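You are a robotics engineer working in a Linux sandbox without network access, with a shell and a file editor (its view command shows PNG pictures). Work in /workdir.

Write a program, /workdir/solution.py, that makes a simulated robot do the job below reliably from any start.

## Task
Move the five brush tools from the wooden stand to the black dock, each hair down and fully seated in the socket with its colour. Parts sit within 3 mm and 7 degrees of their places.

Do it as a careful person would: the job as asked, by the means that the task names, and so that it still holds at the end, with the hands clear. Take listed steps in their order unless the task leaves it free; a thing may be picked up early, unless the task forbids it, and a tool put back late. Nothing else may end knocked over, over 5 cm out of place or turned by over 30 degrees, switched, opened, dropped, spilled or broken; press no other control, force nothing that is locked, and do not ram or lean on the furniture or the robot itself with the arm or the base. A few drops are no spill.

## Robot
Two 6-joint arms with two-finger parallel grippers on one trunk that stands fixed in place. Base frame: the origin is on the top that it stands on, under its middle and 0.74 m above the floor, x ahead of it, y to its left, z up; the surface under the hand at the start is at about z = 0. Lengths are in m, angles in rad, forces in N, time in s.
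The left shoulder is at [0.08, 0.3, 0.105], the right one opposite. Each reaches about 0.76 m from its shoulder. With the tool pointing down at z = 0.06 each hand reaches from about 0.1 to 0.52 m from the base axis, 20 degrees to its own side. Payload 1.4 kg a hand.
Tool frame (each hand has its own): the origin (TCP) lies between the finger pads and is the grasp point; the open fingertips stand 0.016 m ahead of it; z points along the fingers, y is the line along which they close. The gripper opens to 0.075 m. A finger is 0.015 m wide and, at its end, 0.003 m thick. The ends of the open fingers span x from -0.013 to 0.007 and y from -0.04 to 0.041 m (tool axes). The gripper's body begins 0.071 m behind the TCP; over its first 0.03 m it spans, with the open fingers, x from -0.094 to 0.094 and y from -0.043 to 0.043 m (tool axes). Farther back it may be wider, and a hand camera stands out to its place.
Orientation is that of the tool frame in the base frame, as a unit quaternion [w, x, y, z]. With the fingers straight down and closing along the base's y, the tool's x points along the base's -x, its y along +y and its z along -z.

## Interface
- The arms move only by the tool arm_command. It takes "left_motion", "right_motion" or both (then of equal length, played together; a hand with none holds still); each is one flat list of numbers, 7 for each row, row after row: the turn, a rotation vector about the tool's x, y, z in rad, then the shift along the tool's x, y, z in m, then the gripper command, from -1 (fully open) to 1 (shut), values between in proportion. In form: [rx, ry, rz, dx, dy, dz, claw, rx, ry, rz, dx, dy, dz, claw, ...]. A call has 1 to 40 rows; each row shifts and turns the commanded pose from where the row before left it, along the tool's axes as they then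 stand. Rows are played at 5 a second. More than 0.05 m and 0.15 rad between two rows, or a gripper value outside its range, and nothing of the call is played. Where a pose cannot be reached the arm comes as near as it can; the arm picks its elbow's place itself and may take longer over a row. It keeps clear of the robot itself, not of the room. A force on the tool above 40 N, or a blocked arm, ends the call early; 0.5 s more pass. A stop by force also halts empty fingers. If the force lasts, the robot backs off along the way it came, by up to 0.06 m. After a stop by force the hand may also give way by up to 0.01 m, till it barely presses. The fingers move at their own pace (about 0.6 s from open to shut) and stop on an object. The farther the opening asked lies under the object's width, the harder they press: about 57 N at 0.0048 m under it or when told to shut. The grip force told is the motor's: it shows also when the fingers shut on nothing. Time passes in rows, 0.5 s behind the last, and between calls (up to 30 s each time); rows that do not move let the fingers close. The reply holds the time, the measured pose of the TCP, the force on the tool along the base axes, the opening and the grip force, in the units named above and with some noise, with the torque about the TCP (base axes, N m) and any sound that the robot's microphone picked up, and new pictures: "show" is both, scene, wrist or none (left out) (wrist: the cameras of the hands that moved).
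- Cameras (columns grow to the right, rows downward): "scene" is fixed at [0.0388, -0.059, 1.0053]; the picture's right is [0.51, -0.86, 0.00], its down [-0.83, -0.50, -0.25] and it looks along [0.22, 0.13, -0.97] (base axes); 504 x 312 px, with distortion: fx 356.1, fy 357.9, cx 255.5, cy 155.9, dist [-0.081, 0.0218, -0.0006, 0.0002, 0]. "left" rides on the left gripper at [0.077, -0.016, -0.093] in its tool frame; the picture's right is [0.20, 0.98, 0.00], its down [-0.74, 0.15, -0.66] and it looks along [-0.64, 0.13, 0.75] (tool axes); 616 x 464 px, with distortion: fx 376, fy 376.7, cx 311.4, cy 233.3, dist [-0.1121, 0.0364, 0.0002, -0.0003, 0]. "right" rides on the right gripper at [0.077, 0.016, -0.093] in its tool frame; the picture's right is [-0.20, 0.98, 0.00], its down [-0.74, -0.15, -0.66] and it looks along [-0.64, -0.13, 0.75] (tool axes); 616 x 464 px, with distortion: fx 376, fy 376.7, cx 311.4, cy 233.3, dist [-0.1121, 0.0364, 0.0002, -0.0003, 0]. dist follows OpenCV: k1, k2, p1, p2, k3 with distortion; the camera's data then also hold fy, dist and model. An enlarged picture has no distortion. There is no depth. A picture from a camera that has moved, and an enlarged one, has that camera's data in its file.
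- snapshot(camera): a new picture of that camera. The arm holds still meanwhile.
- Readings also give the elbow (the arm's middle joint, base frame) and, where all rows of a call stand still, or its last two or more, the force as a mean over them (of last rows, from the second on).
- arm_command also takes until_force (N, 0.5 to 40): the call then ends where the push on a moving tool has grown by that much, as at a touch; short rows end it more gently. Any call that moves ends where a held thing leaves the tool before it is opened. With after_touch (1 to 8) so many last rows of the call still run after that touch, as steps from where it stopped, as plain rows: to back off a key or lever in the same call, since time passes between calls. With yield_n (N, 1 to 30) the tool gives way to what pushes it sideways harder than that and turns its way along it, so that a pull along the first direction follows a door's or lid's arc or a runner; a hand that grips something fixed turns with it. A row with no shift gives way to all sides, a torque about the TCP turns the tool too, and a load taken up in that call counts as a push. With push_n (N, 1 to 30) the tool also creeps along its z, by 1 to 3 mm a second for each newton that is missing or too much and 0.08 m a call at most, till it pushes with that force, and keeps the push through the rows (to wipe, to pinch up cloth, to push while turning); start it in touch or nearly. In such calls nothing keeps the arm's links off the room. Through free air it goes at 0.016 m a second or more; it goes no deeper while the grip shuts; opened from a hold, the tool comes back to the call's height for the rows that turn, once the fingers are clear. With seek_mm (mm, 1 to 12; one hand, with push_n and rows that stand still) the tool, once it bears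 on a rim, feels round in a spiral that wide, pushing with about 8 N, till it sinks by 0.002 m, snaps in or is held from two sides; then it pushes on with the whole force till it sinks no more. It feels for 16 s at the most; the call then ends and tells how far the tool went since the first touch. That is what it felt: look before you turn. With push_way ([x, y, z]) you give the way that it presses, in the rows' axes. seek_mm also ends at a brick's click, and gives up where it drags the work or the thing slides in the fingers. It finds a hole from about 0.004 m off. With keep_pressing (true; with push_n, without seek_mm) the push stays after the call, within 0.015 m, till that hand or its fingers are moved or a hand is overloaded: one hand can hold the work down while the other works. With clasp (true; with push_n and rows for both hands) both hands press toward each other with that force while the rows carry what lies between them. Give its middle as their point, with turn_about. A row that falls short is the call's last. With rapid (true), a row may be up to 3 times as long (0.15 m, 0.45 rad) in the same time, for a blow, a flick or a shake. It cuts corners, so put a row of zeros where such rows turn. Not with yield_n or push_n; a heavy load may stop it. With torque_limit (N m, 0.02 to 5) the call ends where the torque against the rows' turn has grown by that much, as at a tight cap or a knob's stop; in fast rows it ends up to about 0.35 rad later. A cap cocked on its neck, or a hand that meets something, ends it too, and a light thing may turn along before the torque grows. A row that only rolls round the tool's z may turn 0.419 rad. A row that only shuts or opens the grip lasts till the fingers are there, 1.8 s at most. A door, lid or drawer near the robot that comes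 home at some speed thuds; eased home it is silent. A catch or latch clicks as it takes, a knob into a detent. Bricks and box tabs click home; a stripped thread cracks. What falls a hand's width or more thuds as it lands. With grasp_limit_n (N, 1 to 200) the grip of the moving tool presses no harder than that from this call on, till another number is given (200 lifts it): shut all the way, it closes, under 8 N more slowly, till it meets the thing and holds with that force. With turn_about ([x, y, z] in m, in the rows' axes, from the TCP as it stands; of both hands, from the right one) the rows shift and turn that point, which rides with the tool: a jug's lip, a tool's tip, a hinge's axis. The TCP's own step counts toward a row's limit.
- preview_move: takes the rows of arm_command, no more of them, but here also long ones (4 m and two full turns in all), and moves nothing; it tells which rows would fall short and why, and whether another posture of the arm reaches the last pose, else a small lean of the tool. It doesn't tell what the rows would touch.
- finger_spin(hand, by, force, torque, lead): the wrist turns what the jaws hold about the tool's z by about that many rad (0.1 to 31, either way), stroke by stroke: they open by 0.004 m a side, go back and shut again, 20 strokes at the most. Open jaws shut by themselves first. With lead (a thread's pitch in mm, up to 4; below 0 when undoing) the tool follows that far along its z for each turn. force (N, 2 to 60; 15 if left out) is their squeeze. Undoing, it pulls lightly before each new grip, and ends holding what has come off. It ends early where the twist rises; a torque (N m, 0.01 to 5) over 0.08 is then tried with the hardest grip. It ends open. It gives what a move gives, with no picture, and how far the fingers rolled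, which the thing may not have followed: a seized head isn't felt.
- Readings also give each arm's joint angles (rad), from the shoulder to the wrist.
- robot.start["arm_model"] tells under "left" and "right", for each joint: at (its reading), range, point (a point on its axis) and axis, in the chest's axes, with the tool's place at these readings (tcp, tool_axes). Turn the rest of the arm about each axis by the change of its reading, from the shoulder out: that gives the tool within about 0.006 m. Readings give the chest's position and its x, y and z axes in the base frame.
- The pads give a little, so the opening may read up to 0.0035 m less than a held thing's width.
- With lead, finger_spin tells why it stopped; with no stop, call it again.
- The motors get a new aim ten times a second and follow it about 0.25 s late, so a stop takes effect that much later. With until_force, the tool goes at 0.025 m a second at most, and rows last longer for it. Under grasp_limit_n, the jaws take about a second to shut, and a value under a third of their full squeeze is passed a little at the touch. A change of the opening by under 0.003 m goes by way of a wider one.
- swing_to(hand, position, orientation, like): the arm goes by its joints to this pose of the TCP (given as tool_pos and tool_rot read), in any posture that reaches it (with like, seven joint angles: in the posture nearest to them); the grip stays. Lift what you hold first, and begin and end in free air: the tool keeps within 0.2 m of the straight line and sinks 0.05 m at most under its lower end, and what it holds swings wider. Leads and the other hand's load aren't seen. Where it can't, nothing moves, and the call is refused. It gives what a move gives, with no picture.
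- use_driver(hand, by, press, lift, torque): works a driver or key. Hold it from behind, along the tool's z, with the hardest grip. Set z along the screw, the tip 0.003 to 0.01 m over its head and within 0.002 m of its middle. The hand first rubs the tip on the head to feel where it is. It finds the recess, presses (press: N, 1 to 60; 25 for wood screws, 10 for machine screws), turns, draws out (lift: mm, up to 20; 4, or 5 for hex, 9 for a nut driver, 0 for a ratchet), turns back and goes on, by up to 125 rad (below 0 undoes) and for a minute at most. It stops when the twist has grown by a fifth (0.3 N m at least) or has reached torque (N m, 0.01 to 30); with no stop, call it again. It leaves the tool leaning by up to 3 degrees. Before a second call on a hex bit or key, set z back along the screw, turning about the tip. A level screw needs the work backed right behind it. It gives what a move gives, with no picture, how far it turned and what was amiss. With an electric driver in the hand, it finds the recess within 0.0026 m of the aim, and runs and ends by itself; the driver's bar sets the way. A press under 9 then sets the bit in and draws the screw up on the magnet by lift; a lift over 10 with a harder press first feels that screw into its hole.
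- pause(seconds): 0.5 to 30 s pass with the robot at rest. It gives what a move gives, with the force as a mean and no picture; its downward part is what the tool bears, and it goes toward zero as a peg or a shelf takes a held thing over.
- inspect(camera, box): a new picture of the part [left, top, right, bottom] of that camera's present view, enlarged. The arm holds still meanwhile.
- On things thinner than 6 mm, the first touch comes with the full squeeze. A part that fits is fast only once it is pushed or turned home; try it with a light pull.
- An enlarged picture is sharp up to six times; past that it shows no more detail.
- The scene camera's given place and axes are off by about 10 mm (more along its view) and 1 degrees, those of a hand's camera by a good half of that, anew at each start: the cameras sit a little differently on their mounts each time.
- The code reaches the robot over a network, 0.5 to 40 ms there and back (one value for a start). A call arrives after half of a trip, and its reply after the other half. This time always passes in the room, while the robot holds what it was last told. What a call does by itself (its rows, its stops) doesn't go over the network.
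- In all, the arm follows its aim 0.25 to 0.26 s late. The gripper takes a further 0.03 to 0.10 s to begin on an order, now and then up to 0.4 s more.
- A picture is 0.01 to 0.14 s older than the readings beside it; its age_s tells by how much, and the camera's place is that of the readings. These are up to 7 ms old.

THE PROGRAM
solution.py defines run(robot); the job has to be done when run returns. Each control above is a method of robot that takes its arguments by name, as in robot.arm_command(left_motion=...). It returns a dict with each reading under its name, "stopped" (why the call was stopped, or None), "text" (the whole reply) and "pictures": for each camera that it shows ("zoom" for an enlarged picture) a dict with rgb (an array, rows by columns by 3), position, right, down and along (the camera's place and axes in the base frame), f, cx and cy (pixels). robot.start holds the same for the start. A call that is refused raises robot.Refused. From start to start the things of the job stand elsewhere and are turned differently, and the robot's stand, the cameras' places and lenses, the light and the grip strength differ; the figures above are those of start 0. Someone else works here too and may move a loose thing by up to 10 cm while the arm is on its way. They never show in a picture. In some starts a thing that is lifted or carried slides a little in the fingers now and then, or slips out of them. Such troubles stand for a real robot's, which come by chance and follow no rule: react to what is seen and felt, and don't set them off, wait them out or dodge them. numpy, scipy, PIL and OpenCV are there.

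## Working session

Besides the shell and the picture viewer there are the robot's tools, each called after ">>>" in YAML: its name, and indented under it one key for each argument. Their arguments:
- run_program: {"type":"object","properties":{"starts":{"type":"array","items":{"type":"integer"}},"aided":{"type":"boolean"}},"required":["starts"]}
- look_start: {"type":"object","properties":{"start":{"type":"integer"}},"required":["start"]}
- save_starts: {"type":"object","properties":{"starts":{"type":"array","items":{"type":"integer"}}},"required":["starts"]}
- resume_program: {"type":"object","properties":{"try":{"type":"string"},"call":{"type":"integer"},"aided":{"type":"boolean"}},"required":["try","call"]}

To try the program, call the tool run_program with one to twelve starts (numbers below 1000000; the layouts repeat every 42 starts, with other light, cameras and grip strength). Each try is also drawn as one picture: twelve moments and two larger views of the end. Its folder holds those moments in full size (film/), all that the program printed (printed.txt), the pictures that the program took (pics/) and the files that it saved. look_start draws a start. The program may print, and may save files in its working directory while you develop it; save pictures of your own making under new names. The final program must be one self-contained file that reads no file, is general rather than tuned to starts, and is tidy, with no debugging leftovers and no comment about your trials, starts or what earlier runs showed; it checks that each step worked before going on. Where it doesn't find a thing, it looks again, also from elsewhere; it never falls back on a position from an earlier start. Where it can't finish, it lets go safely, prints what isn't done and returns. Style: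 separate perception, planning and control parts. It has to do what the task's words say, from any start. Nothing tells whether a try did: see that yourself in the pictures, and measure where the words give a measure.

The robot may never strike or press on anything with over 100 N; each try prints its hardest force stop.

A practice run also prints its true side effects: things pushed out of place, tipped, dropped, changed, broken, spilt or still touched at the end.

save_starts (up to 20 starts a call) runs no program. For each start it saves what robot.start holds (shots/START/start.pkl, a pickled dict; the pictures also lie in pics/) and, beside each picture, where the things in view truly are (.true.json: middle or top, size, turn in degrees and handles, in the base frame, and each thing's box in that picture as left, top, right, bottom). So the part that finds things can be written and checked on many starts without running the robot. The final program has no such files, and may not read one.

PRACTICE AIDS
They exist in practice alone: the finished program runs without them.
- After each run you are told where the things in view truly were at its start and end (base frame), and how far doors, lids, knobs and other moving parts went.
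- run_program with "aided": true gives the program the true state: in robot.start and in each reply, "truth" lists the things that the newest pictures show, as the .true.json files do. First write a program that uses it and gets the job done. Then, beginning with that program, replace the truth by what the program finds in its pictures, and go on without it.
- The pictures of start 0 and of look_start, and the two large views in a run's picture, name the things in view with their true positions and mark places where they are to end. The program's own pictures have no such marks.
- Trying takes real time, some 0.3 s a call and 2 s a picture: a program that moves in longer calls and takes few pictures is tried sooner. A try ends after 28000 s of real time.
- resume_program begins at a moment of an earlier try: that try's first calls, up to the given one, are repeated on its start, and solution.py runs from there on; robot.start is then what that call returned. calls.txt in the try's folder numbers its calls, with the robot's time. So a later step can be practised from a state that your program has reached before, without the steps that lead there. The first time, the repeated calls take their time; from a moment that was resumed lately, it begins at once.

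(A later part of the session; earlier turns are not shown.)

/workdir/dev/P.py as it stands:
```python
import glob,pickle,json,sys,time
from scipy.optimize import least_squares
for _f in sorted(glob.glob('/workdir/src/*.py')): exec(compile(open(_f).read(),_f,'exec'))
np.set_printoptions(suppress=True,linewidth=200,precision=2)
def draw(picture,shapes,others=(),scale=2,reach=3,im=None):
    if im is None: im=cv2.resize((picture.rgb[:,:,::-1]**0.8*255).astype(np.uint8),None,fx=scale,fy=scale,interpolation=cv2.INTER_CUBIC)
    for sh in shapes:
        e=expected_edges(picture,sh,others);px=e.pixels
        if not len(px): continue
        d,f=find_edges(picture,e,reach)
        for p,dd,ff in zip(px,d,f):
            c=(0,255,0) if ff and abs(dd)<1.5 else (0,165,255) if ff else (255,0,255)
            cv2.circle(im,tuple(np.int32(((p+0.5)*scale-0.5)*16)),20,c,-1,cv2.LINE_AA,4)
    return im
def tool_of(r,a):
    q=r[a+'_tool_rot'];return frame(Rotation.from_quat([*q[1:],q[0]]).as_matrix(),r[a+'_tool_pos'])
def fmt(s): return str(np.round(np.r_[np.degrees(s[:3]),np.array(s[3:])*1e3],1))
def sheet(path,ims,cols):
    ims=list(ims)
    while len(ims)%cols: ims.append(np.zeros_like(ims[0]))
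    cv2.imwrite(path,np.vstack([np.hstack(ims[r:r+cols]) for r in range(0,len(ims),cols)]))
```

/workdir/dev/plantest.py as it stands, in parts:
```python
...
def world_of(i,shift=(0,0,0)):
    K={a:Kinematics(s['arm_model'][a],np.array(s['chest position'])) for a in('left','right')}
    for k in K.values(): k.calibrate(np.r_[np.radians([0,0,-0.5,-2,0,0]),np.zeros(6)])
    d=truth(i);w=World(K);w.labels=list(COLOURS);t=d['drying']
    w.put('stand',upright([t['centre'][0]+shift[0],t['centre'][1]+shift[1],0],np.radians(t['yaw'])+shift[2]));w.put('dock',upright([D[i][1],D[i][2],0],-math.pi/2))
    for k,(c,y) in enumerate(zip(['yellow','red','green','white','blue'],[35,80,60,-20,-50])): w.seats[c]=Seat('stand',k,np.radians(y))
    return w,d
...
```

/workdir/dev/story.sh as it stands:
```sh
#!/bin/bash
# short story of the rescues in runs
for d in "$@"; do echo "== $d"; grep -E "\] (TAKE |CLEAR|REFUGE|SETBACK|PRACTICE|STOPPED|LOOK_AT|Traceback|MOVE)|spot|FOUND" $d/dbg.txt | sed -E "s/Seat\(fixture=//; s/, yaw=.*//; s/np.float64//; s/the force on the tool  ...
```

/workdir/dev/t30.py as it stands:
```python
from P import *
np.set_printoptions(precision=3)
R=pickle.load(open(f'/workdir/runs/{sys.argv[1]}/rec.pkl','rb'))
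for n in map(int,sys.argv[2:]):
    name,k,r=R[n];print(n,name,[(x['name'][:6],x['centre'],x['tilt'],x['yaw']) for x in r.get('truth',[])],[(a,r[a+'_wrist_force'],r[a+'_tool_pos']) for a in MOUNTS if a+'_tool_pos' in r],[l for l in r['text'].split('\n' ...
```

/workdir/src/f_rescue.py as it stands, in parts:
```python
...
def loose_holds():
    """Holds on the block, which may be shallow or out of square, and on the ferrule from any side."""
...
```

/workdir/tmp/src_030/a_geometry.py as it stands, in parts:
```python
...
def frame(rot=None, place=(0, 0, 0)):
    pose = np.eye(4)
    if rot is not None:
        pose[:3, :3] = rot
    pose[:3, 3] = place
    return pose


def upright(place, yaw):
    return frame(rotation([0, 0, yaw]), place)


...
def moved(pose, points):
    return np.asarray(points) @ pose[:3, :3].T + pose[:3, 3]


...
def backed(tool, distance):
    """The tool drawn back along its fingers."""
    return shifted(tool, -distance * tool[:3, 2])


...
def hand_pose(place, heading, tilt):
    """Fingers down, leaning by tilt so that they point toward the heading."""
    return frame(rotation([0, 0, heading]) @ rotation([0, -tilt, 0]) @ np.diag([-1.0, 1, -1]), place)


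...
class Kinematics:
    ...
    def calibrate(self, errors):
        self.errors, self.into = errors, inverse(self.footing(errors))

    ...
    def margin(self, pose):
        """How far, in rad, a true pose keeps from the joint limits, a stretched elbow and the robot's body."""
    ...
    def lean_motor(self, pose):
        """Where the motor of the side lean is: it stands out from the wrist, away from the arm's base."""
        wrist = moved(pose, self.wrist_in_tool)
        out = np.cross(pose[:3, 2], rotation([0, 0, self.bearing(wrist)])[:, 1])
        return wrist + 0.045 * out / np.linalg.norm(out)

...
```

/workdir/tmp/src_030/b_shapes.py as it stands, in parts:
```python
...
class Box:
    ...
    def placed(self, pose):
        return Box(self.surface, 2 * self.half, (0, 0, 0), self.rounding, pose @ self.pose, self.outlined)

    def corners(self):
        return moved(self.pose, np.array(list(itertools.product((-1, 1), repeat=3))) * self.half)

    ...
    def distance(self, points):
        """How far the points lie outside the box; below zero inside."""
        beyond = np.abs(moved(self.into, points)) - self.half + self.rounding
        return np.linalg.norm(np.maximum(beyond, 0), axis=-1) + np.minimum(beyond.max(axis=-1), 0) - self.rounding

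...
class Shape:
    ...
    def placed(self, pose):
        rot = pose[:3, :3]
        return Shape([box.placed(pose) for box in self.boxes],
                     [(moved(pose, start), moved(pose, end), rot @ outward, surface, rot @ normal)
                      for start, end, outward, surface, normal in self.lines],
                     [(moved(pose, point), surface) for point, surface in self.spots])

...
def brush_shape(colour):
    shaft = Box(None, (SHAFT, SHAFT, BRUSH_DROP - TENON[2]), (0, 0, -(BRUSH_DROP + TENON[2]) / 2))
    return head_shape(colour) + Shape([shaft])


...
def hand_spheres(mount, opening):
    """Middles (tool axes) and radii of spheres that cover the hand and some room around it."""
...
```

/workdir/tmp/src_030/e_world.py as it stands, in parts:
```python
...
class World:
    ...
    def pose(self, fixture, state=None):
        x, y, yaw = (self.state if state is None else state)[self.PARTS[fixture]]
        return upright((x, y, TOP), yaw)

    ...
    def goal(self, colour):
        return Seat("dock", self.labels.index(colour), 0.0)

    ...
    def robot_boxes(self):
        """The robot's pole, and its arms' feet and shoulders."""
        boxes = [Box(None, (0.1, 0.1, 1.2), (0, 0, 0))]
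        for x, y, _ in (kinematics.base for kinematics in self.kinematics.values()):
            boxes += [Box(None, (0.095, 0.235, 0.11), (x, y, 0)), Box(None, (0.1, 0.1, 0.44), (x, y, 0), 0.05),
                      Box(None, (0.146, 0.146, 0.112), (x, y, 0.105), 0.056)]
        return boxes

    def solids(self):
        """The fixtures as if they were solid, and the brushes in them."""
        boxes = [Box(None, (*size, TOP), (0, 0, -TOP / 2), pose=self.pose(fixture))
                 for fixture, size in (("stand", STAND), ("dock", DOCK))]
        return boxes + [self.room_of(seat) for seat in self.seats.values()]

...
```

```bash
cd /workdir && dev/story.sh runs/031_start19 runs/031_start32 runs/031_start29 runs/031_start35
```

```text
== runs/031_start19
(5 looks) 13 MOVE (blue, right, 0, 20, dock, 0) | 23 STOPPED row 1 (right hand): the held thing left the tool | (2 looks) 32 MOVE (blue, left, 0, 20, stand, 4) | 54 MOVE (yellow, right, 1, 30, dock, 1) | 65 DROP yellow | (35 looks) 161 FOUND True ([0.136, -0.294, 0.014],  | 161 TAKE left (shallow, -50, w 0.042 cost 10.72) | 167 SETBACK in gather : something is in the hands way | (4 looks) 177 FOUND True ([0.137, -0.3, 0.014],  | 177 TAKE left (shallow, -50, w 0.042 cost 13.17) | 182 SETBACK in gather : something is in the hands way | (4 looks) 192 FOUND True ([0.138, -0.3, 0.014],  | 192 TAKE left (shallow, -50, w 0.042 cost 12.78) | 197 SETBACK in gather : something is in the hands way | (4 looks) 207 FOUND True ([0.138, -0.3, 0.014],  | 207 TAKE left (shallow, -50, w 0.042 cost 14.11) | 212 SETBACK in gather : something is in the hands way | (4 looks) 223 FOUND True ([0.136, -0.298, 0.014],  | 223 TAKE left (shallow, -50, w 0.042 cost 16.52) | 228 SETBACK in gather : something is in the hands way | 229 MOVE (red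, right, 0, 20, dock, 0) | 254 MOVE (green, right, 1, 20, dock, 2) | 277 MOVE (white, right, 1, 30, dock, 4) | 288 STOPPED row 20 (right hand): the held thing left the tool | (8 looks) 309 FOUND True ([0.186, -0.455, 0.014],  | 309 TAKE right (deep, -100, w 0.036 cost 0.02) | 319 REFUGE (inf, None) | 319 CLEARING ([0.18, -0.411, 0.014],  | 322 STOPPED row 6 (right hand): force | (4 looks) 333 FOUND True ([0.184, -0.418, 0.014],  | 333 TAKE right (deep, 90, w 0.036 cost 0.00) | 342 REFUGE (inf, None) | 342 CLEARING ([0.174, -0.41, 0.014],  | (4 looks) 355 FOUND True ([0.173, -0.411, 0.014],  | 355 TAKE right (deep, 60, w 0.036 cost 0.36) | 365 REFUGE (1.16, dock, index=4 | 366 SETBACK in travel : something is in the hands way | 366 REFUGE (1.36, stand, index=2 | 408 SETBACK in sight : the stand is not where it was | (3 looks) 418 MOVE (white, right, 1, 20, dock, 4) | 430 STOPPED row 1 (right hand): the held thing left the tool | (8 looks) 452 FOUND True ([0.13, -0.356, 0.014],  | 452 TAKE None None | 452 MOVE (blue, right, 1, 20, dock, 3) | 473 MOVE None | (4 looks) 485 MOVE None | (4 looks) 494 FOUND True ([0.132, -0.287, 0.014],  | 494 TAKE left (shallow, -48, w 0.049 cost 18.56) | 502 SETBACK in gather : something is in the hands way | 503 SETBACK in follow : the arm cannot go that way | 503 MOVE None | (1 looks) 504 SETBACK in follow : the arm cannot go that way | 505 SETBACK in follow : the arm cannot go that way | (1 looks) 506 SETBACK in follow : the arm cannot go that way | 507 SETBACK in follow : the arm cannot go that way | (1 looks) 508 SETBACK in follow : the arm cannot go that way | 509 SETBACK in follow : the arm cannot go that way | (1 looks) 510 SETBACK in follow : the arm cannot go that way | 511 SETBACK in follow : the arm cannot go that way | (1 looks)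 512 SETBACK in follow : the arm cannot go that way | 513 SETBACK in follow : the arm cannot go that way | (1 looks) 514 SETBACK in follow : the arm cannot go that way | 515 SETBACK in follow : the arm cannot go that way | (1 looks) 516 SETBACK in follow : the arm cannot go that way | 517 SETBACK in follow : the arm cannot go that way | (1 looks) 518 SETBACK in follow : the arm cannot go that way | 519 SETBACK in follow : the arm cannot go that way | (1 looks) 520 SETBACK in follow : the arm cannot go that way | 521 SETBACK in follow : the arm cannot go that way | (1 looks) 522 SETBACK in follow : the arm cannot go that way | 523 SETBACK in follow : the arm cannot go that way | 524 SETBACK in follow : the arm cannot go that way | 
== runs/031_start32
(4 looks) 10 MOVE (yellow, right, 1, 25, dock, 1) | 22 DROP yellow | (37 looks) 135 FOUND False False [([-0.026, 0.166, 0.014], 90, -163.0)] | 135 MOVE (red, right, 0, 20, dock, 0) | 147 DROP red | (7 looks) 167 FOUND True ([0.275, -0.05, 0.014],  | 167 TAKE right (ferrule, -110, w 0.007 cost 2.16) | 174 STOPPED row 2 (right hand): force | 177 REFUGE (inf, None) | 177 CLEARING False | 177 SETBACK in lay_down : there is no room for the red brush | 177 REFUGE (inf, None) | 177 CLEARING False | 177 SETBACK in lay_down : there is no room for the red brush | 177 REFUGE (inf, None) | 177 CLEARING False | 177 SETBACK in lay_down : there is no room for the red brush | 177 REFUGE (inf, None) | 177 CLEARING False | 177 SETBACK in lay_down : there is no room for the red brush | 177 REFUGE (inf, None) | 177 CLEARING False | 177 SETBACK in lay_down : there is no room for the red brush | 177 REFUGE (inf, None) | 177 CLEARING False | 177 SETBACK in lay_down : there is no room for the red brush | 177 REFUGE (inf, None) | 177 CLEARING False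 | 177 SETBACK in lay_down : there is no room for the red brush | 177 REFUGE (inf, None) | 177 CLEARING False | 177 SETBACK in lay_down : there is no room for the red brush | 177 REFUGE (inf, None) | 177 CLEARING False | 177 SETBACK in lay_down : there is no room for the red brush | 177 REFUGE (inf, None) | 177 CLEARING False | 177 SETBACK in lay_down : there is no room for the red brush | 177 CLEARING False | 177 SETBACK in lay_down : there is no room for the red brush | 
== runs/031_start29
(4 looks) 10 MOVE (yellow, left, 0, 25, dock, 1) | 21 DROP yellow | (7 looks) 42 FOUND True ([0.502, 0.337, 0.014],  | 42 TAKE left (deep, 90, w 0.036 cost 1.15) | 51 STOPPED row 8 (left hand): the held thing left the tool | (7 looks) 70 FOUND True ([0.491, 0.355, 0.014],  | 70 TAKE left (ferrule, -90, w 0.007 cost 1.55) | 80 REFUGE (inf, None) | 80 CLEARING ([0.21, 0.046, 0.014],  | 81 STOPPED row 8 (left hand): the held thing left the tool | (14 looks) 115 FOUND True ([0.466, 0.195, 0.014],  | 115 TAKE left (shallow, -90, w 0.036 cost 2.82) | 126 REFUGE (inf, None) | 126 CLEARING ([0.21, 0.046, 0.014],  | 128 STOPPED row 6 (left hand): force | (3 looks) 138 FOUND True ([0.214, 0.044, 0.014],  | 138 TAKE right (deep, 70, w 0.036 cost 0.20) | 151 REFUGE (0.86, dock, index=1 | 167 MOVE (green, right, 1, 25, dock, 2) | 178 SETBACK in grasp : something is in the hands way | 179 MOVE (blue, right, 0, 30, dock, 3) | 192 DROP blue | (7 looks) 216 FOUND True ([0.313, 0.037, 0.014],  | 216 TAKE left (deep, -50, w 0.036 cost 2.12) | 226 STOPPED row 1 (left hand): force | 226 SETBACK in gather : something is in the hands way | (4 looks) 235 FOUND True ([0.312, 0.033, 0.014],  | 235 TAKE right (deep, -60, w 0.036 cost 1.60) | 244 SETBACK in gather : something is in the hands way | (4 looks) 255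 FOUND True ([0.311, 0.037, 0.014],  | 255 TAKE left (shallow, -50, w 0.036 cost 2.55) | 265 REFUGE (inf, None) | 265 CLEARING ([0.18, -0.269, 0.014],  | 267 STOPPED row 1 (left hand): the held thing left the tool | (10 looks) 291 FOUND True ([0.113, -0.076, 0.014],  | 291 TAKE right (shallow, -70, w 0.036 cost 0.66) | 303 REFUGE (inf, None) | 303 CLEARING ([0.29, -0.406, 0.014],  | (3 looks) 315 FOUND True ([0.294, -0.402, 0.014],  | 315 TAKE right (deep, 50, w 0.036 cost 1.23) | 323 STOPPED row 2 (right hand): force | 326 REFUGE (0.51, dock, index=3 | 341 MOVE (green, left, 0, 30, dock, 2) | 364 MOVE (white, left, 0, 20, dock, 0) | 387 MOVE (white, right, 1, 20, dock, 4) | 411 MOVE (red, left, 0, 20, dock, 0) | 436 MOVE None | (1 looks) 439 MOVE None | 
== runs/031_start35
(4 looks) 10 MOVE (red, right, 1, 30, dock, 0) | 31 MOVE (white, right, 0, 30, dock, 4) | 40 DROP white | (7 looks) 62 FOUND True ([0.313, -0.355, 0.096],  | 62 TAKE right (deep, 10, w 0.036 cost 0.27) | 71 STOPPED row 2 (right hand): force | 71 SETBACK in gather : the white brush is caught on something | 72 STOPPED row 4 (right hand): the force on the tool passed its limit at 53 N (the readings are from after the stop) | 72 REFUGE (0.31, dock, index=4 | 86 MOVE (yellow, right, 1, 45, dock, 1) | 106 MOVE (green, right, 1, 20, dock, 2) | 129 MOVE (blue, right, 0, 20, dock, 3) | 151 MOVE None | (2 looks) 155 MOVE None | 
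```

```bash
cd /workdir && export OMP_NUM_THREADS=1 OPENBLAS_NUM_THREADS=1; sed -n '/^\[36[3-7] /p' runs/031_start19/dbg.txt | cut -c1-200; echo ...; sed -n '/^\[\(40[3-9]\) /p' runs/031_start19/dbg.txt | cut -c1-200; echo ...; sed -n '/^\[\(49[6-9]\|50[0-4]\) /p' runs/031_start19/dbg.txt | cut -c1-200; cd dev; python t30.py 031_start19 366 500 501 503 | cut -c1-600
```

```text
[363 1031]     play r 3 z 0.0247 lag [ 0.1  0.  -0.1  0.6  1.1  0.8] [0.5, -0.1, 0.4] 0.035 
[364 1031]     play r 1 z 0.0246 lag [ 0.1  0.1  0.   0.3  0.1 -0.1] [-0.2, 0.0, 0.9] 0.035 {'until_force': 15.0}
[365 1033]     play r 8 z 0.1268 lag [-0.1 -0.4  0.   0.2 -0.3 -0.9] [0.5, 0.6, -1.0] 0.035 
[365 1033] SET_DOWN
[365 1033] REFUGE (1.1608123996411608, Seat(fixture='dock', index=4, yaw=3.141592653589793))
[365 1033] PLACE
[365 1033] THREAD
[365 1033]     play r 0 z 0.1268 lag [-0.1 -0.4  0.   0.2 -0.3 -0.9] [0.5, 0.6, -1.0] 0.035 
[366 1044]     play r 26 z 0.1873 lag [0. 0. 0. 0. 0. 0.] [-0.1, -0.1, 0.3] 0.035 {'until_force': 15.0}
[366 1044] SETBACK in travel : something is in the hand's way
[366 1044] TAKE_BACK
[366 1044] SET_DOWN
[366 1044] REFUGE (1.3608123996411607, Seat(fixture='stand', index=2, yaw=np.float64(3.665191429188092)))
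[366 1044] PLACE
[366 1044] THREAD
[367 1050]     play r 18 z 0.1830 lag [-0.1  0.1 -0.5 -1.6  0.9  0.4] [0.5, 0.8, 0.2] 0.035 
[367 1050]     play r 0 z 0.1830 lag [-0.1  0.1 -0.5 -1.6  0.9  0.4] [0.5, 0.8, 0.2] 0.035 {'until_force': 15.0}
[367 1050] SIGHT stand
...
[403 1087]     play r 1 z 0.1204 lag [ 0.2  0.1 -0.6  0.4 -0.5  0.4] [-0.2, -0.3, -1.2] 0.035 
[403 1087]   settled [ 0.  -0.4  0.1] 0.3
[404 1089]     play r 5 z 0.1091 lag [-0.1 -1.9 -0.4  3.7  5.1  7.7] [0.4, 0.8, 1.0] 0.035 {'until_force': 15.0}
[405 1089]     play r 1 z 0.1098 lag [-0.1 -0.2 -0.  -0.1  0.8  0.7] [-0.4, -0.1, -0.6] 0.035 
[406 1091]     play r 3 z 0.1111 lag [ 0.1 -0.2 -0.2  0.1  0.7  1.9] [-0.1, 1.0, -0.2] 0.047 
[407 1092]     play r 3 z 0.1341 lag [ 0.1 -0.3 -0.3  0.7  0.3  0.1] [0.3, 0.8, -0.9] 0.047 
[407 1092] SIGHT_BLOCK white
[407 1092] SIGHT stand
[408 1092]   fixture 0.52 85 [ 0.1 -0.2  0.1  0.7  0.5 -0.6]
[408 1092] SETBACK in sight : the stand is not where it was
[408 1092] TAKE_BACK
[409 1095]     play r 3 z 0.1647 lag [-0.2 -0.2 -0.4 -0.1  0.3  0.6] [0.0, 0.1, -1.5] 0.047 
[409 1095] SURVEY stand
[409 1095] LOOK_AT left 0
...
[496 1345]     play l 32 z 0.1665 lag [-0.9 -0.3  0.   1.6 -2.7  2.5] [-1.3, 3.3, -1.3] 0.061 
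[497 1348]     play l 2 z 0.0901 lag [-0.5 -0.5  0.2  0.6 -2.6  2.1] [-1.3, 0.5, -0.3] 0.061 {'until_force': 15.0}
[497 1348] SIGHT_LOOSE yellow
[498 1348]   fixture 0.90 48 [ 0.7  0.9 -0.1  1.7  3.4 -2.4]
[498 1348]   loose [0.1234, -0.2974, 0.0175] [([0.122, -0.292, 0.014], 90, 148.0)]
[499 1351]     play l 3 z 0.0613 lag [-0.2 -0.3  0.3  3.  -1.3  4.7] [-1.1, 2.2, 0.0] 0.061 {'until_force': 15.0}
[500 1351]     play l 1 z 0.0614 lag [0. 0. 0. 0. 0. 0.] [-0.2, 1.7, -0.2] 0.061 
[500 1351]   settled [ 2.8 -1.3  4.7] 0.5
[500 1351] SIGHT_LOOSE yellow
[501 1351]   fixture 0.99 57 [ 0.3 -0.1  0.1  1.1  0.2 -0.3]
[501 1351]   loose [0.1223, -0.297, 0.0178] [([0.122, -0.292, 0.014], 90, 148.0)]
[502 1352]     play l 2 z 0.0614 lag [0. 0. 0. 0. 0. 0.] [-0.8, 1.6, -0.8] 0.061 {'until_force': 15.0}
[502 1352] SETBACK in gather : something is in the hand's way
[502 1352] TAKE_BACK
[503 1353]     play l 8 z 0.0620 lag [0. 0. 0. 0. 0. 0.] [-0.6, 3.4, -0.7] 0.061 
[503 1353] SETBACK in follow : the arm cannot go that way
[503 1353] MOVE None
[503 1353] SURVEY stand
[503 1353] LOOK_AT left 0
[504 1356]     play l 17 z 0.0615 lag [0. 0. 0. 0. 0. 0.] [0.4, -0.7, 0.8] 0.075 
[504 1356] SETBACK in follow : the arm cannot go that way
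[504 1356] TAKE_BACK
366 arm_command [('yellow', [0.132, -0.304, 0.014], 90, 176.0), ('blue b', [0.181, 0.052, 0.071], 0, -32.0), ('red br', [0.275, -0.124, 0.071], 0, 91.0), ('white ', [0.223, -0.353, 0.157], 1, 89.0), ('green ', [0.275, -0.24, 0.071], 0, -90.0), ('leafle', [0.515, -0.18, 0.133], 0, -92.0), ('drying', [0.193, 0.1, 0.041], 0, -63.0)] [('left', [-0.4, 0.4, -0.3], [0.1955, 0.4402, 0.2522]), ('right', [-0.1, -0.1, 0.3], [0.2232, -0.347, 0.176])] ["right hand out of reach, approached as far as the arm can: row 26 (row 26: the arm would meet the robot's body; short by 0.006 m and 0.0 rad)"]
500 arm_command [('yellow', [0.122, -0.292, 0.014], 90, 148.0), ('blue b', [0.275, -0.298, 0.071], 0, -90.0), ('red br', [0.275, -0.124, 0.071], 0, 91.0), ('white ', [0.135, -0.35, 0.014], 90, 98.0), ('green ', [0.275, -0.24, 0.071], 0, -90.0), ('drying', [0.193, 0.099, 0.041], 0, -63.0), ('leafle', [0.515, -0.18, 0.133], 0, -92.0)] [('left', [-0.2, 1.7, -0.2], [0.1459, -0.2588, 0.0766]), ('right', [-0.2, -0.5, 0.3], [0.205, -0.4178, 0.2439])] ['left hand out of reach, approached as far as the arm can: row 1 (row 1: the arm would meet the other arm; short by 0.004 m and 0.0 rad)']
501 snapshot [('yellow', [0.122, -0.292, 0.014], 90, 148.0), ('blue b', [0.275, -0.298, 0.071], 0, -90.0), ('red br', [0.275, -0.124, 0.071], 0, 91.0), ('white ', [0.135, -0.35, 0.014], 90, 98.0), ('green ', [0.275, -0.24, 0.071], 0, -90.0), ('drying', [0.193, 0.099, 0.041], 0, -63.0), ('leafle', [0.515, -0.18, 0.133], 0, -92.0)] [] []
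503 arm_command [('yellow', [0.122, -0.292, 0.014], 90, 148.0), ('blue b', [0.275, -0.298, 0.071], 0, -90.0), ('red br', [0.275, -0.124, 0.071], 0, 91.0), ('white ', [0.135, -0.35, 0.014], 90, 98.0), ('green ', [0.275, -0.24, 0.071], 0, -90.0), ('drying', [0.193, 0.099, 0.041], 0, -63.0), ('leafle', [0.515, -0.18, 0.133], 0, -92.0)] [('left', [-0.6, 3.4, -0.7], [0.1459, -0.2596, 0.0773]), ('right', [0.3, 0.2, -1.0], [0.205, -0.4178, 0.2439])] ['left hand out of reach, approached as far as the arm can: row 1 (row 1: the arm would meet the other arm; short by 0.012 m and 0.0 rad)']
```

```bash
cd /workdir && grep -n -B14 -A3 "is not where" runs/031_start25/dbg.txt | cut -c1-220; echo; sed -n '/^\[\(6[7-9]\|7[0-3]\) /p' runs/031_start35/dbg.txt | cut -c1-200
```

```text
461-[199 433] PICK white
462-[200 440]     play r 21 z 0.1656 lag [-0.1  0.1  0.  -1.3  0.7  1.7] [0.2, -0.3, -0.5] 0.0481 
463-[200 440]     play r 0 z 0.1656 lag [-0.1  0.1  0.  -1.3  0.7  1.7] [0.2, -0.3, -0.5] 0.0481 {'until_force': 15.0}
464-[200 440] SIGHT_BLOCK white
465-[200 440] SIGHT stand
466-[201 440]   fixture 0.74 128 [-0.1  0.1 -0.   0.7 -0.1 -0.5]
467-[201 440]   block white 0.80 41 [ 0.   0.  -0.2  0.2 -1.1 -0.3]
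468-[202 443]     play r 2 z 0.1661 lag [ 0.2 -0.1  0.  -0.  -0.5  0.4] [1.9, 2.7, 0.6] 0.0481 
469-[203 445]     play r 2 z 0.1283 lag [ 0.2  0.   0.   0.6 -0.1 -0.4] [1.3, 1.8, 1.0] 0.0481 {'until_force': 15.0}
470-[203 445]   settled [ 0.6 -0.2 -0.4] 0.2
471-[203 445] SIGHT_BLOCK white
472-[203 445] SIGHT stand
473-[204 445]   fixture 0.64 124 [0.  0.1 0.  0.7 0.4 0.5]
474-[204 445]   block white 0.37 24 [ 0.   0.  -4.4  0.8 -0.6 -0.1]
475:[204 445] SETBACK in sight_block : the white brush is not where it was
476-[204 445] TAKE_BACK
477-[205 448]     play r 4 z 0.1648 lag [-0.2 -0.2  0.  -0.9 -0.6  0.9] [-2.6, -1.3, -1.7] 0.0481 
478-[205 448] SURVEY stand

[67 170]   fixture 0.65 43 [-3.8 -1.   0.2 -1.  -1.1 -1.7]
[67 170]   loose [0.3206, -0.3506, 0.0887] [([0.318, -0.349, 0.087], 32, 102.0)]
[68 173]     play r 2 z 0.1170 lag [ 0.   0.3 -0.2 -1.7  0.   0.1] [-0.5, -0.2, 0.3] 0.0479 {'until_force': 15.0}
[69 173]     play r 1 z 0.1170 lag [-0.1  0.4 -0.3 -2.   0.4  0.2] [0.1, -1.4, -0.2] 0.0479 
[69 173]   settled [-0.7  0.4  0.1] 0.3
[70 175]     play r 3 z 0.1170 lag [-0.2  0.2 -0.3 -1.5  1.3  0.2] [-1.4, 0.4, 2.2] 0.0351 
[71 176] STOPPED stopped in row 2 (right hand): the force on the tool changed by as much as was asked; the commanded pose now lies on the row's line, as far along as the tool got
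[71 176]     play r 3 z 0.1244 lag [0. 0. 0. 0. 0. 0.] [1.8, 0.2, 2.6] 0.0351 {'until_force': 15.0}
[71 176] SETBACK in gather : the white brush is caught on something
[71 176] TAKE_BACK
[72 177] STOPPED stopped in row 4 (right hand): the force on the tool passed its limit at 53 N (the readings are from after the stop); the commanded pose is now the measured one
[72 177]     play r 5 z 0.1345 lag [0. 0. 0. 0. 0. 0.] [-3.1, -1.1, 7.2] 0.0351 
[72 177] SETBACK in follow : stopped in row 4 (right hand): the force on the tool passed its limit at 53 N (the readings are from after the stop); the commanded pose is now the measured one
[72 177] SET_DOWN
[72 177] REFUGE (0.3178137593178141, Seat(fixture='dock', index=4, yaw=3.141592653589793))
[72 177] PLACE
[72 177] THREAD
[73 182]     play r 11 z 0.1881 lag [-0.1 -0.4 -0.4  0.9 -0.4  0.3] [0.6, -0.3, 0.7] 0.0351 
[73 182]     play r 0 z 0.1881 lag [-0.1 -0.4 -0.4  0.9 -0.4  0.3] [0.6, -0.3, 0.7] 0.0351 {'until_force': 15.0}
[73 182] SIGHT dock
```

```bash
cd /workdir/dev && export OMP_NUM_THREADS=1 OPENBLAS_NUM_THREADS=1 && cat > t36.py <<'EOF'
"""Candidates for near-base brushes, for the preview experiment."""
from plantest import *
from multiprocessing import Pool
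w,d=world_of(19);K=w.kinematics
for k in K.values(): k.calibrate(np.zeros(12))
for c in COLOURS: w.seats[c]=w.goal(c)
del w.seats['blue'];solids=w.solids();robot=w.robot_boxes();print(w.pose('dock')[:2,3])
H=list(loose_holds())
for h in list(H):
    if h.kind=='shallow': H.append(Hold('tip',backed(h.grip,0.008),h.width,h.cost+1))
for heading,tilt,roll in itertools.product(np.radians(np.arange(0,360,15)),np.radians(np.arange(-160,161,10)),np.radians((-20,0,20))):
    if abs(tilt)>0.9:
        hand=hand_pose((0,0,-0.05),heading,tilt)@upright((0,0,0),roll);H.append(Hold('hair',backed(hand,0.01),0.016,1+4*abs(roll)))
HS={}
def cands(b):
    out=[]
    for side in MOUNTS:
        k=K[side]
        for h in H:
            tool=b@h.grip
            if tool[2,2]>-0.3: continue
            way=[backed(tool,s_*APPROACH) for s_ in(0,.5,1)]
            if k.margin(way[0])<0.03: continue
            mg=min(k.margin(p) for p in way[1:])
            if mg<0.03: continue
            if (side,h.width) not in HS: HS[side,h.width]=hand_spheres(MOUNTS[side],h.width+2*GRIP_ROOM)
            mid,r=HS[side,h.width];mid=np.array([[*moved(p,mid),k.lean_motor(p)] for p in way]);r=np.append(r,.05)
            if (TABLE.distance(mid)<r).any() or min((x.distance(mid)-r).min() for x in solids)<-0.005: continue
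            body=np.min([x.distance(mid)-r for x in robot],axis=(0,1))
            if body.min()>-0.035 and body[0]>-0.01: out.append((-body.min(),side,h.kind,h.width,tool))
    return sorted(out,key=lambda o:o[0])
def one(i):
    rng=np.random.default_rng(i)
    while 1:
        x,y=rng.uniform((0.11,-0.4),(0.155,-0.2));q=rng.integers(4);rot=Rotation.from_euler("zyz",(q*np.pi/2,np.pi/2,rng.uniform(0,6.28))).as_matrix()
        b=frame(rot,(x,y,BLOCK[q%2]/2));pts=np.vstack([bx.placed(b).corners() for bx in brush_shape('blue').boxes])
        if pts[:,0].min()>0.095 and moved(b,(0,0,-0.011))[0]<0.145: break
    return b,cands(b)
if __name__=='__main__':
    R=Pool(2).map(one,range(40),1);pickle.dump(R,open('/workdir/tmp/nearbase.pkl','wb'))
    for b,c in R: print(moved(b,(0,0,-.011))[:2].round(3),round(np.degrees(np.arctan2(b[1,2],b[0,2]))),{k:round(1e3*min([o[0] for o in c if o[2]==k],default=.099)) for k in('deep','shallow','ferrule','tip','hair')})
EOF
python t36.py
```

```text
[ 0.3  -0.22]
[ 0.14 -0.28] -66 {'deep': 2, 'shallow': 1, 'ferrule': -4, 'tip': 9, 'hair': 3}
[ 0.13 -0.28] -89 {'deep': 16, 'shallow': 29, 'ferrule': -3, 'tip': 20, 'hair': -1}
[ 0.13 -0.26] 68 {'deep': -6, 'shallow': -11, 'ferrule': 28, 'tip': -14, 'hair': 26}
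[ 0.14 -0.31] -149 {'deep': 99, 'shallow': 99, 'ferrule': -1, 'tip': 99, 'hair': 19}
[ 0.14 -0.3 ] 29 {'deep': 11, 'shallow': 5, 'ferrule': 99, 'tip': 12, 'hair': 99}
[ 0.14 -0.35] -38 {'deep': -18, 'shallow': -21, 'ferrule': 99, 'tip': -18, 'hair': 99}
[ 0.14 -0.34] 135 {'deep': 23, 'shallow': 26, 'ferrule': -27, 'tip': 99, 'hair': -41}
[ 0.14 -0.23] 81 {'deep': -8, 'shallow': -9, 'ferrule': -1, 'tip': -10, 'hair': 11}
[ 0.12 -0.19] -76 {'deep': 7, 'shallow': 5, 'ferrule': -7, 'tip': 4, 'hair': -19}
[ 0.14 -0.21] -50 {'deep': -6, 'shallow': -15, 'ferrule': 1, 'tip': -17, 'hair': 8}
[ 0.14 -0.36] -112 {'deep': 14, 'shallow': 10, 'ferrule': 9, 'tip': 8, 'hair': 3}
[ 0.14 -0.28] 99 {'deep': 12, 'shallow': 8, 'ferrule': -6, 'tip': 5, 'hair': 2}
[ 0.13 -0.34] -119 {'deep': 21, 'shallow': 21, 'ferrule': 12, 'tip': 22, 'hair': -3}
[ 0.14 -0.33] 42 {'deep': 10, 'shallow': 8, 'ferrule': 17, 'tip': 8, 'hair': 28}
[ 0.14 -0.32] -51 {'deep': -14, 'shallow': -12, 'ferrule': 11, 'tip': -9, 'hair': 32}
[ 0.14 -0.36] -101 {'deep': 10, 'shallow': 4, 'ferrule': 14, 'tip': 2, 'hair': 2}
[ 0.14 -0.32] 125 {'deep': 13, 'shallow': 35, 'ferrule': -22, 'tip': 99, 'hair': -32}
[ 0.14 -0.26] 91 {'deep': -1, 'shallow': 0, 'ferrule': 12, 'tip': -3, 'hair': 9}
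[ 0.14 -0.32] 113 {'deep': 13, 'shallow': 12, 'ferrule': -12, 'tip': 23, 'hair': -27}
[ 0.12 -0.25] -79 {'deep': 18, 'shallow': 19, 'ferrule': 6, 'tip': 14, 'hair': 11}
[ 0.14 -0.28] -107 {'deep': 21, 'shallow': 16, 'ferrule': -6, 'tip': 21, 'hair': -20}
[ 0.14 -0.21] 75 {'deep': -18, 'shallow': -22, 'ferrule': -5, 'tip': -25, 'hair': 8}
[ 0.14 -0.33] 67 {'deep': 18, 'shallow': 7, 'ferrule': 4, 'tip': -4, 'hair': 5}
[ 0.14 -0.24] 73 {'deep': -13, 'shallow': -15, 'ferrule': 14, 'tip': -16, 'hair': 99}
[ 0.14 -0.3 ] -145 {'deep': 99, 'shallow': 99, 'ferrule': 2, 'tip': 99, 'hair': 21}
[ 0.14 -0.36] -84 {'deep': -10, 'shallow': -12, 'ferrule': 13, 'tip': -14, 'hair': -1}
[ 0.14 -0.34] -104 {'deep': 15, 'shallow': 9, 'ferrule': 16, 'tip': 12, 'hair': 13}
[ 0.12 -0.34] 97 {'deep': 18, 'shallow': 20, 'ferrule': -4, 'tip': 99, 'hair': -4}
[ 0.13 -0.41] 53 {'deep': -10, 'shallow': -12, 'ferrule': 0, 'tip': -14, 'hair': -6}
[ 0.11 -0.31] 95 {'deep': 99, 'shallow': 27, 'ferrule': 23, 'tip': 24, 'hair': 10}
[ 0.12 -0.33] 90 {'deep': 26, 'shallow': 99, 'ferrule': 8, 'tip': 24, 'hair': 11}
[ 0.13 -0.39] 109 {'deep': 10, 'shallow': 12, 'ferrule': -14, 'tip': 15, 'hair': -19}
[ 0.14 -0.24] 114 {'deep': 10, 'shallow': 6, 'ferrule': 6, 'tip': -2, 'hair': -9}
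[ 0.13 -0.3 ] 91 {'deep': 27, 'shallow': 16, 'ferrule': 6, 'tip': 10, 'hair': -3}
[ 0.14 -0.26] 64 {'deep': -11, 'shallow': -16, 'ferrule': 33, 'tip': -18, 'hair': 34}
[ 0.14 -0.37] -116 {'deep': 5, 'shallow': 4, 'ferrule': -1, 'tip': 5, 'hair': -5}
[ 0.11 -0.37] -74 {'deep': 6, 'shallow': 3, 'ferrule': 99, 'tip': 11, 'hair': 99}
[ 0.14 -0.26] -107 {'deep': 26, 'shallow': 10, 'ferrule': -21, 'tip': 5, 'hair': -30}
[ 0.14 -0.34] -132 {'deep': 25, 'shallow': 23, 'ferrule': 7, 'tip': 22, 'hair': -11}
[ 0.14 -0.3 ] 110 {'deep': 26, 'shallow': 24, 'ferrule': -11, 'tip': 18, 'hair': -15}
```

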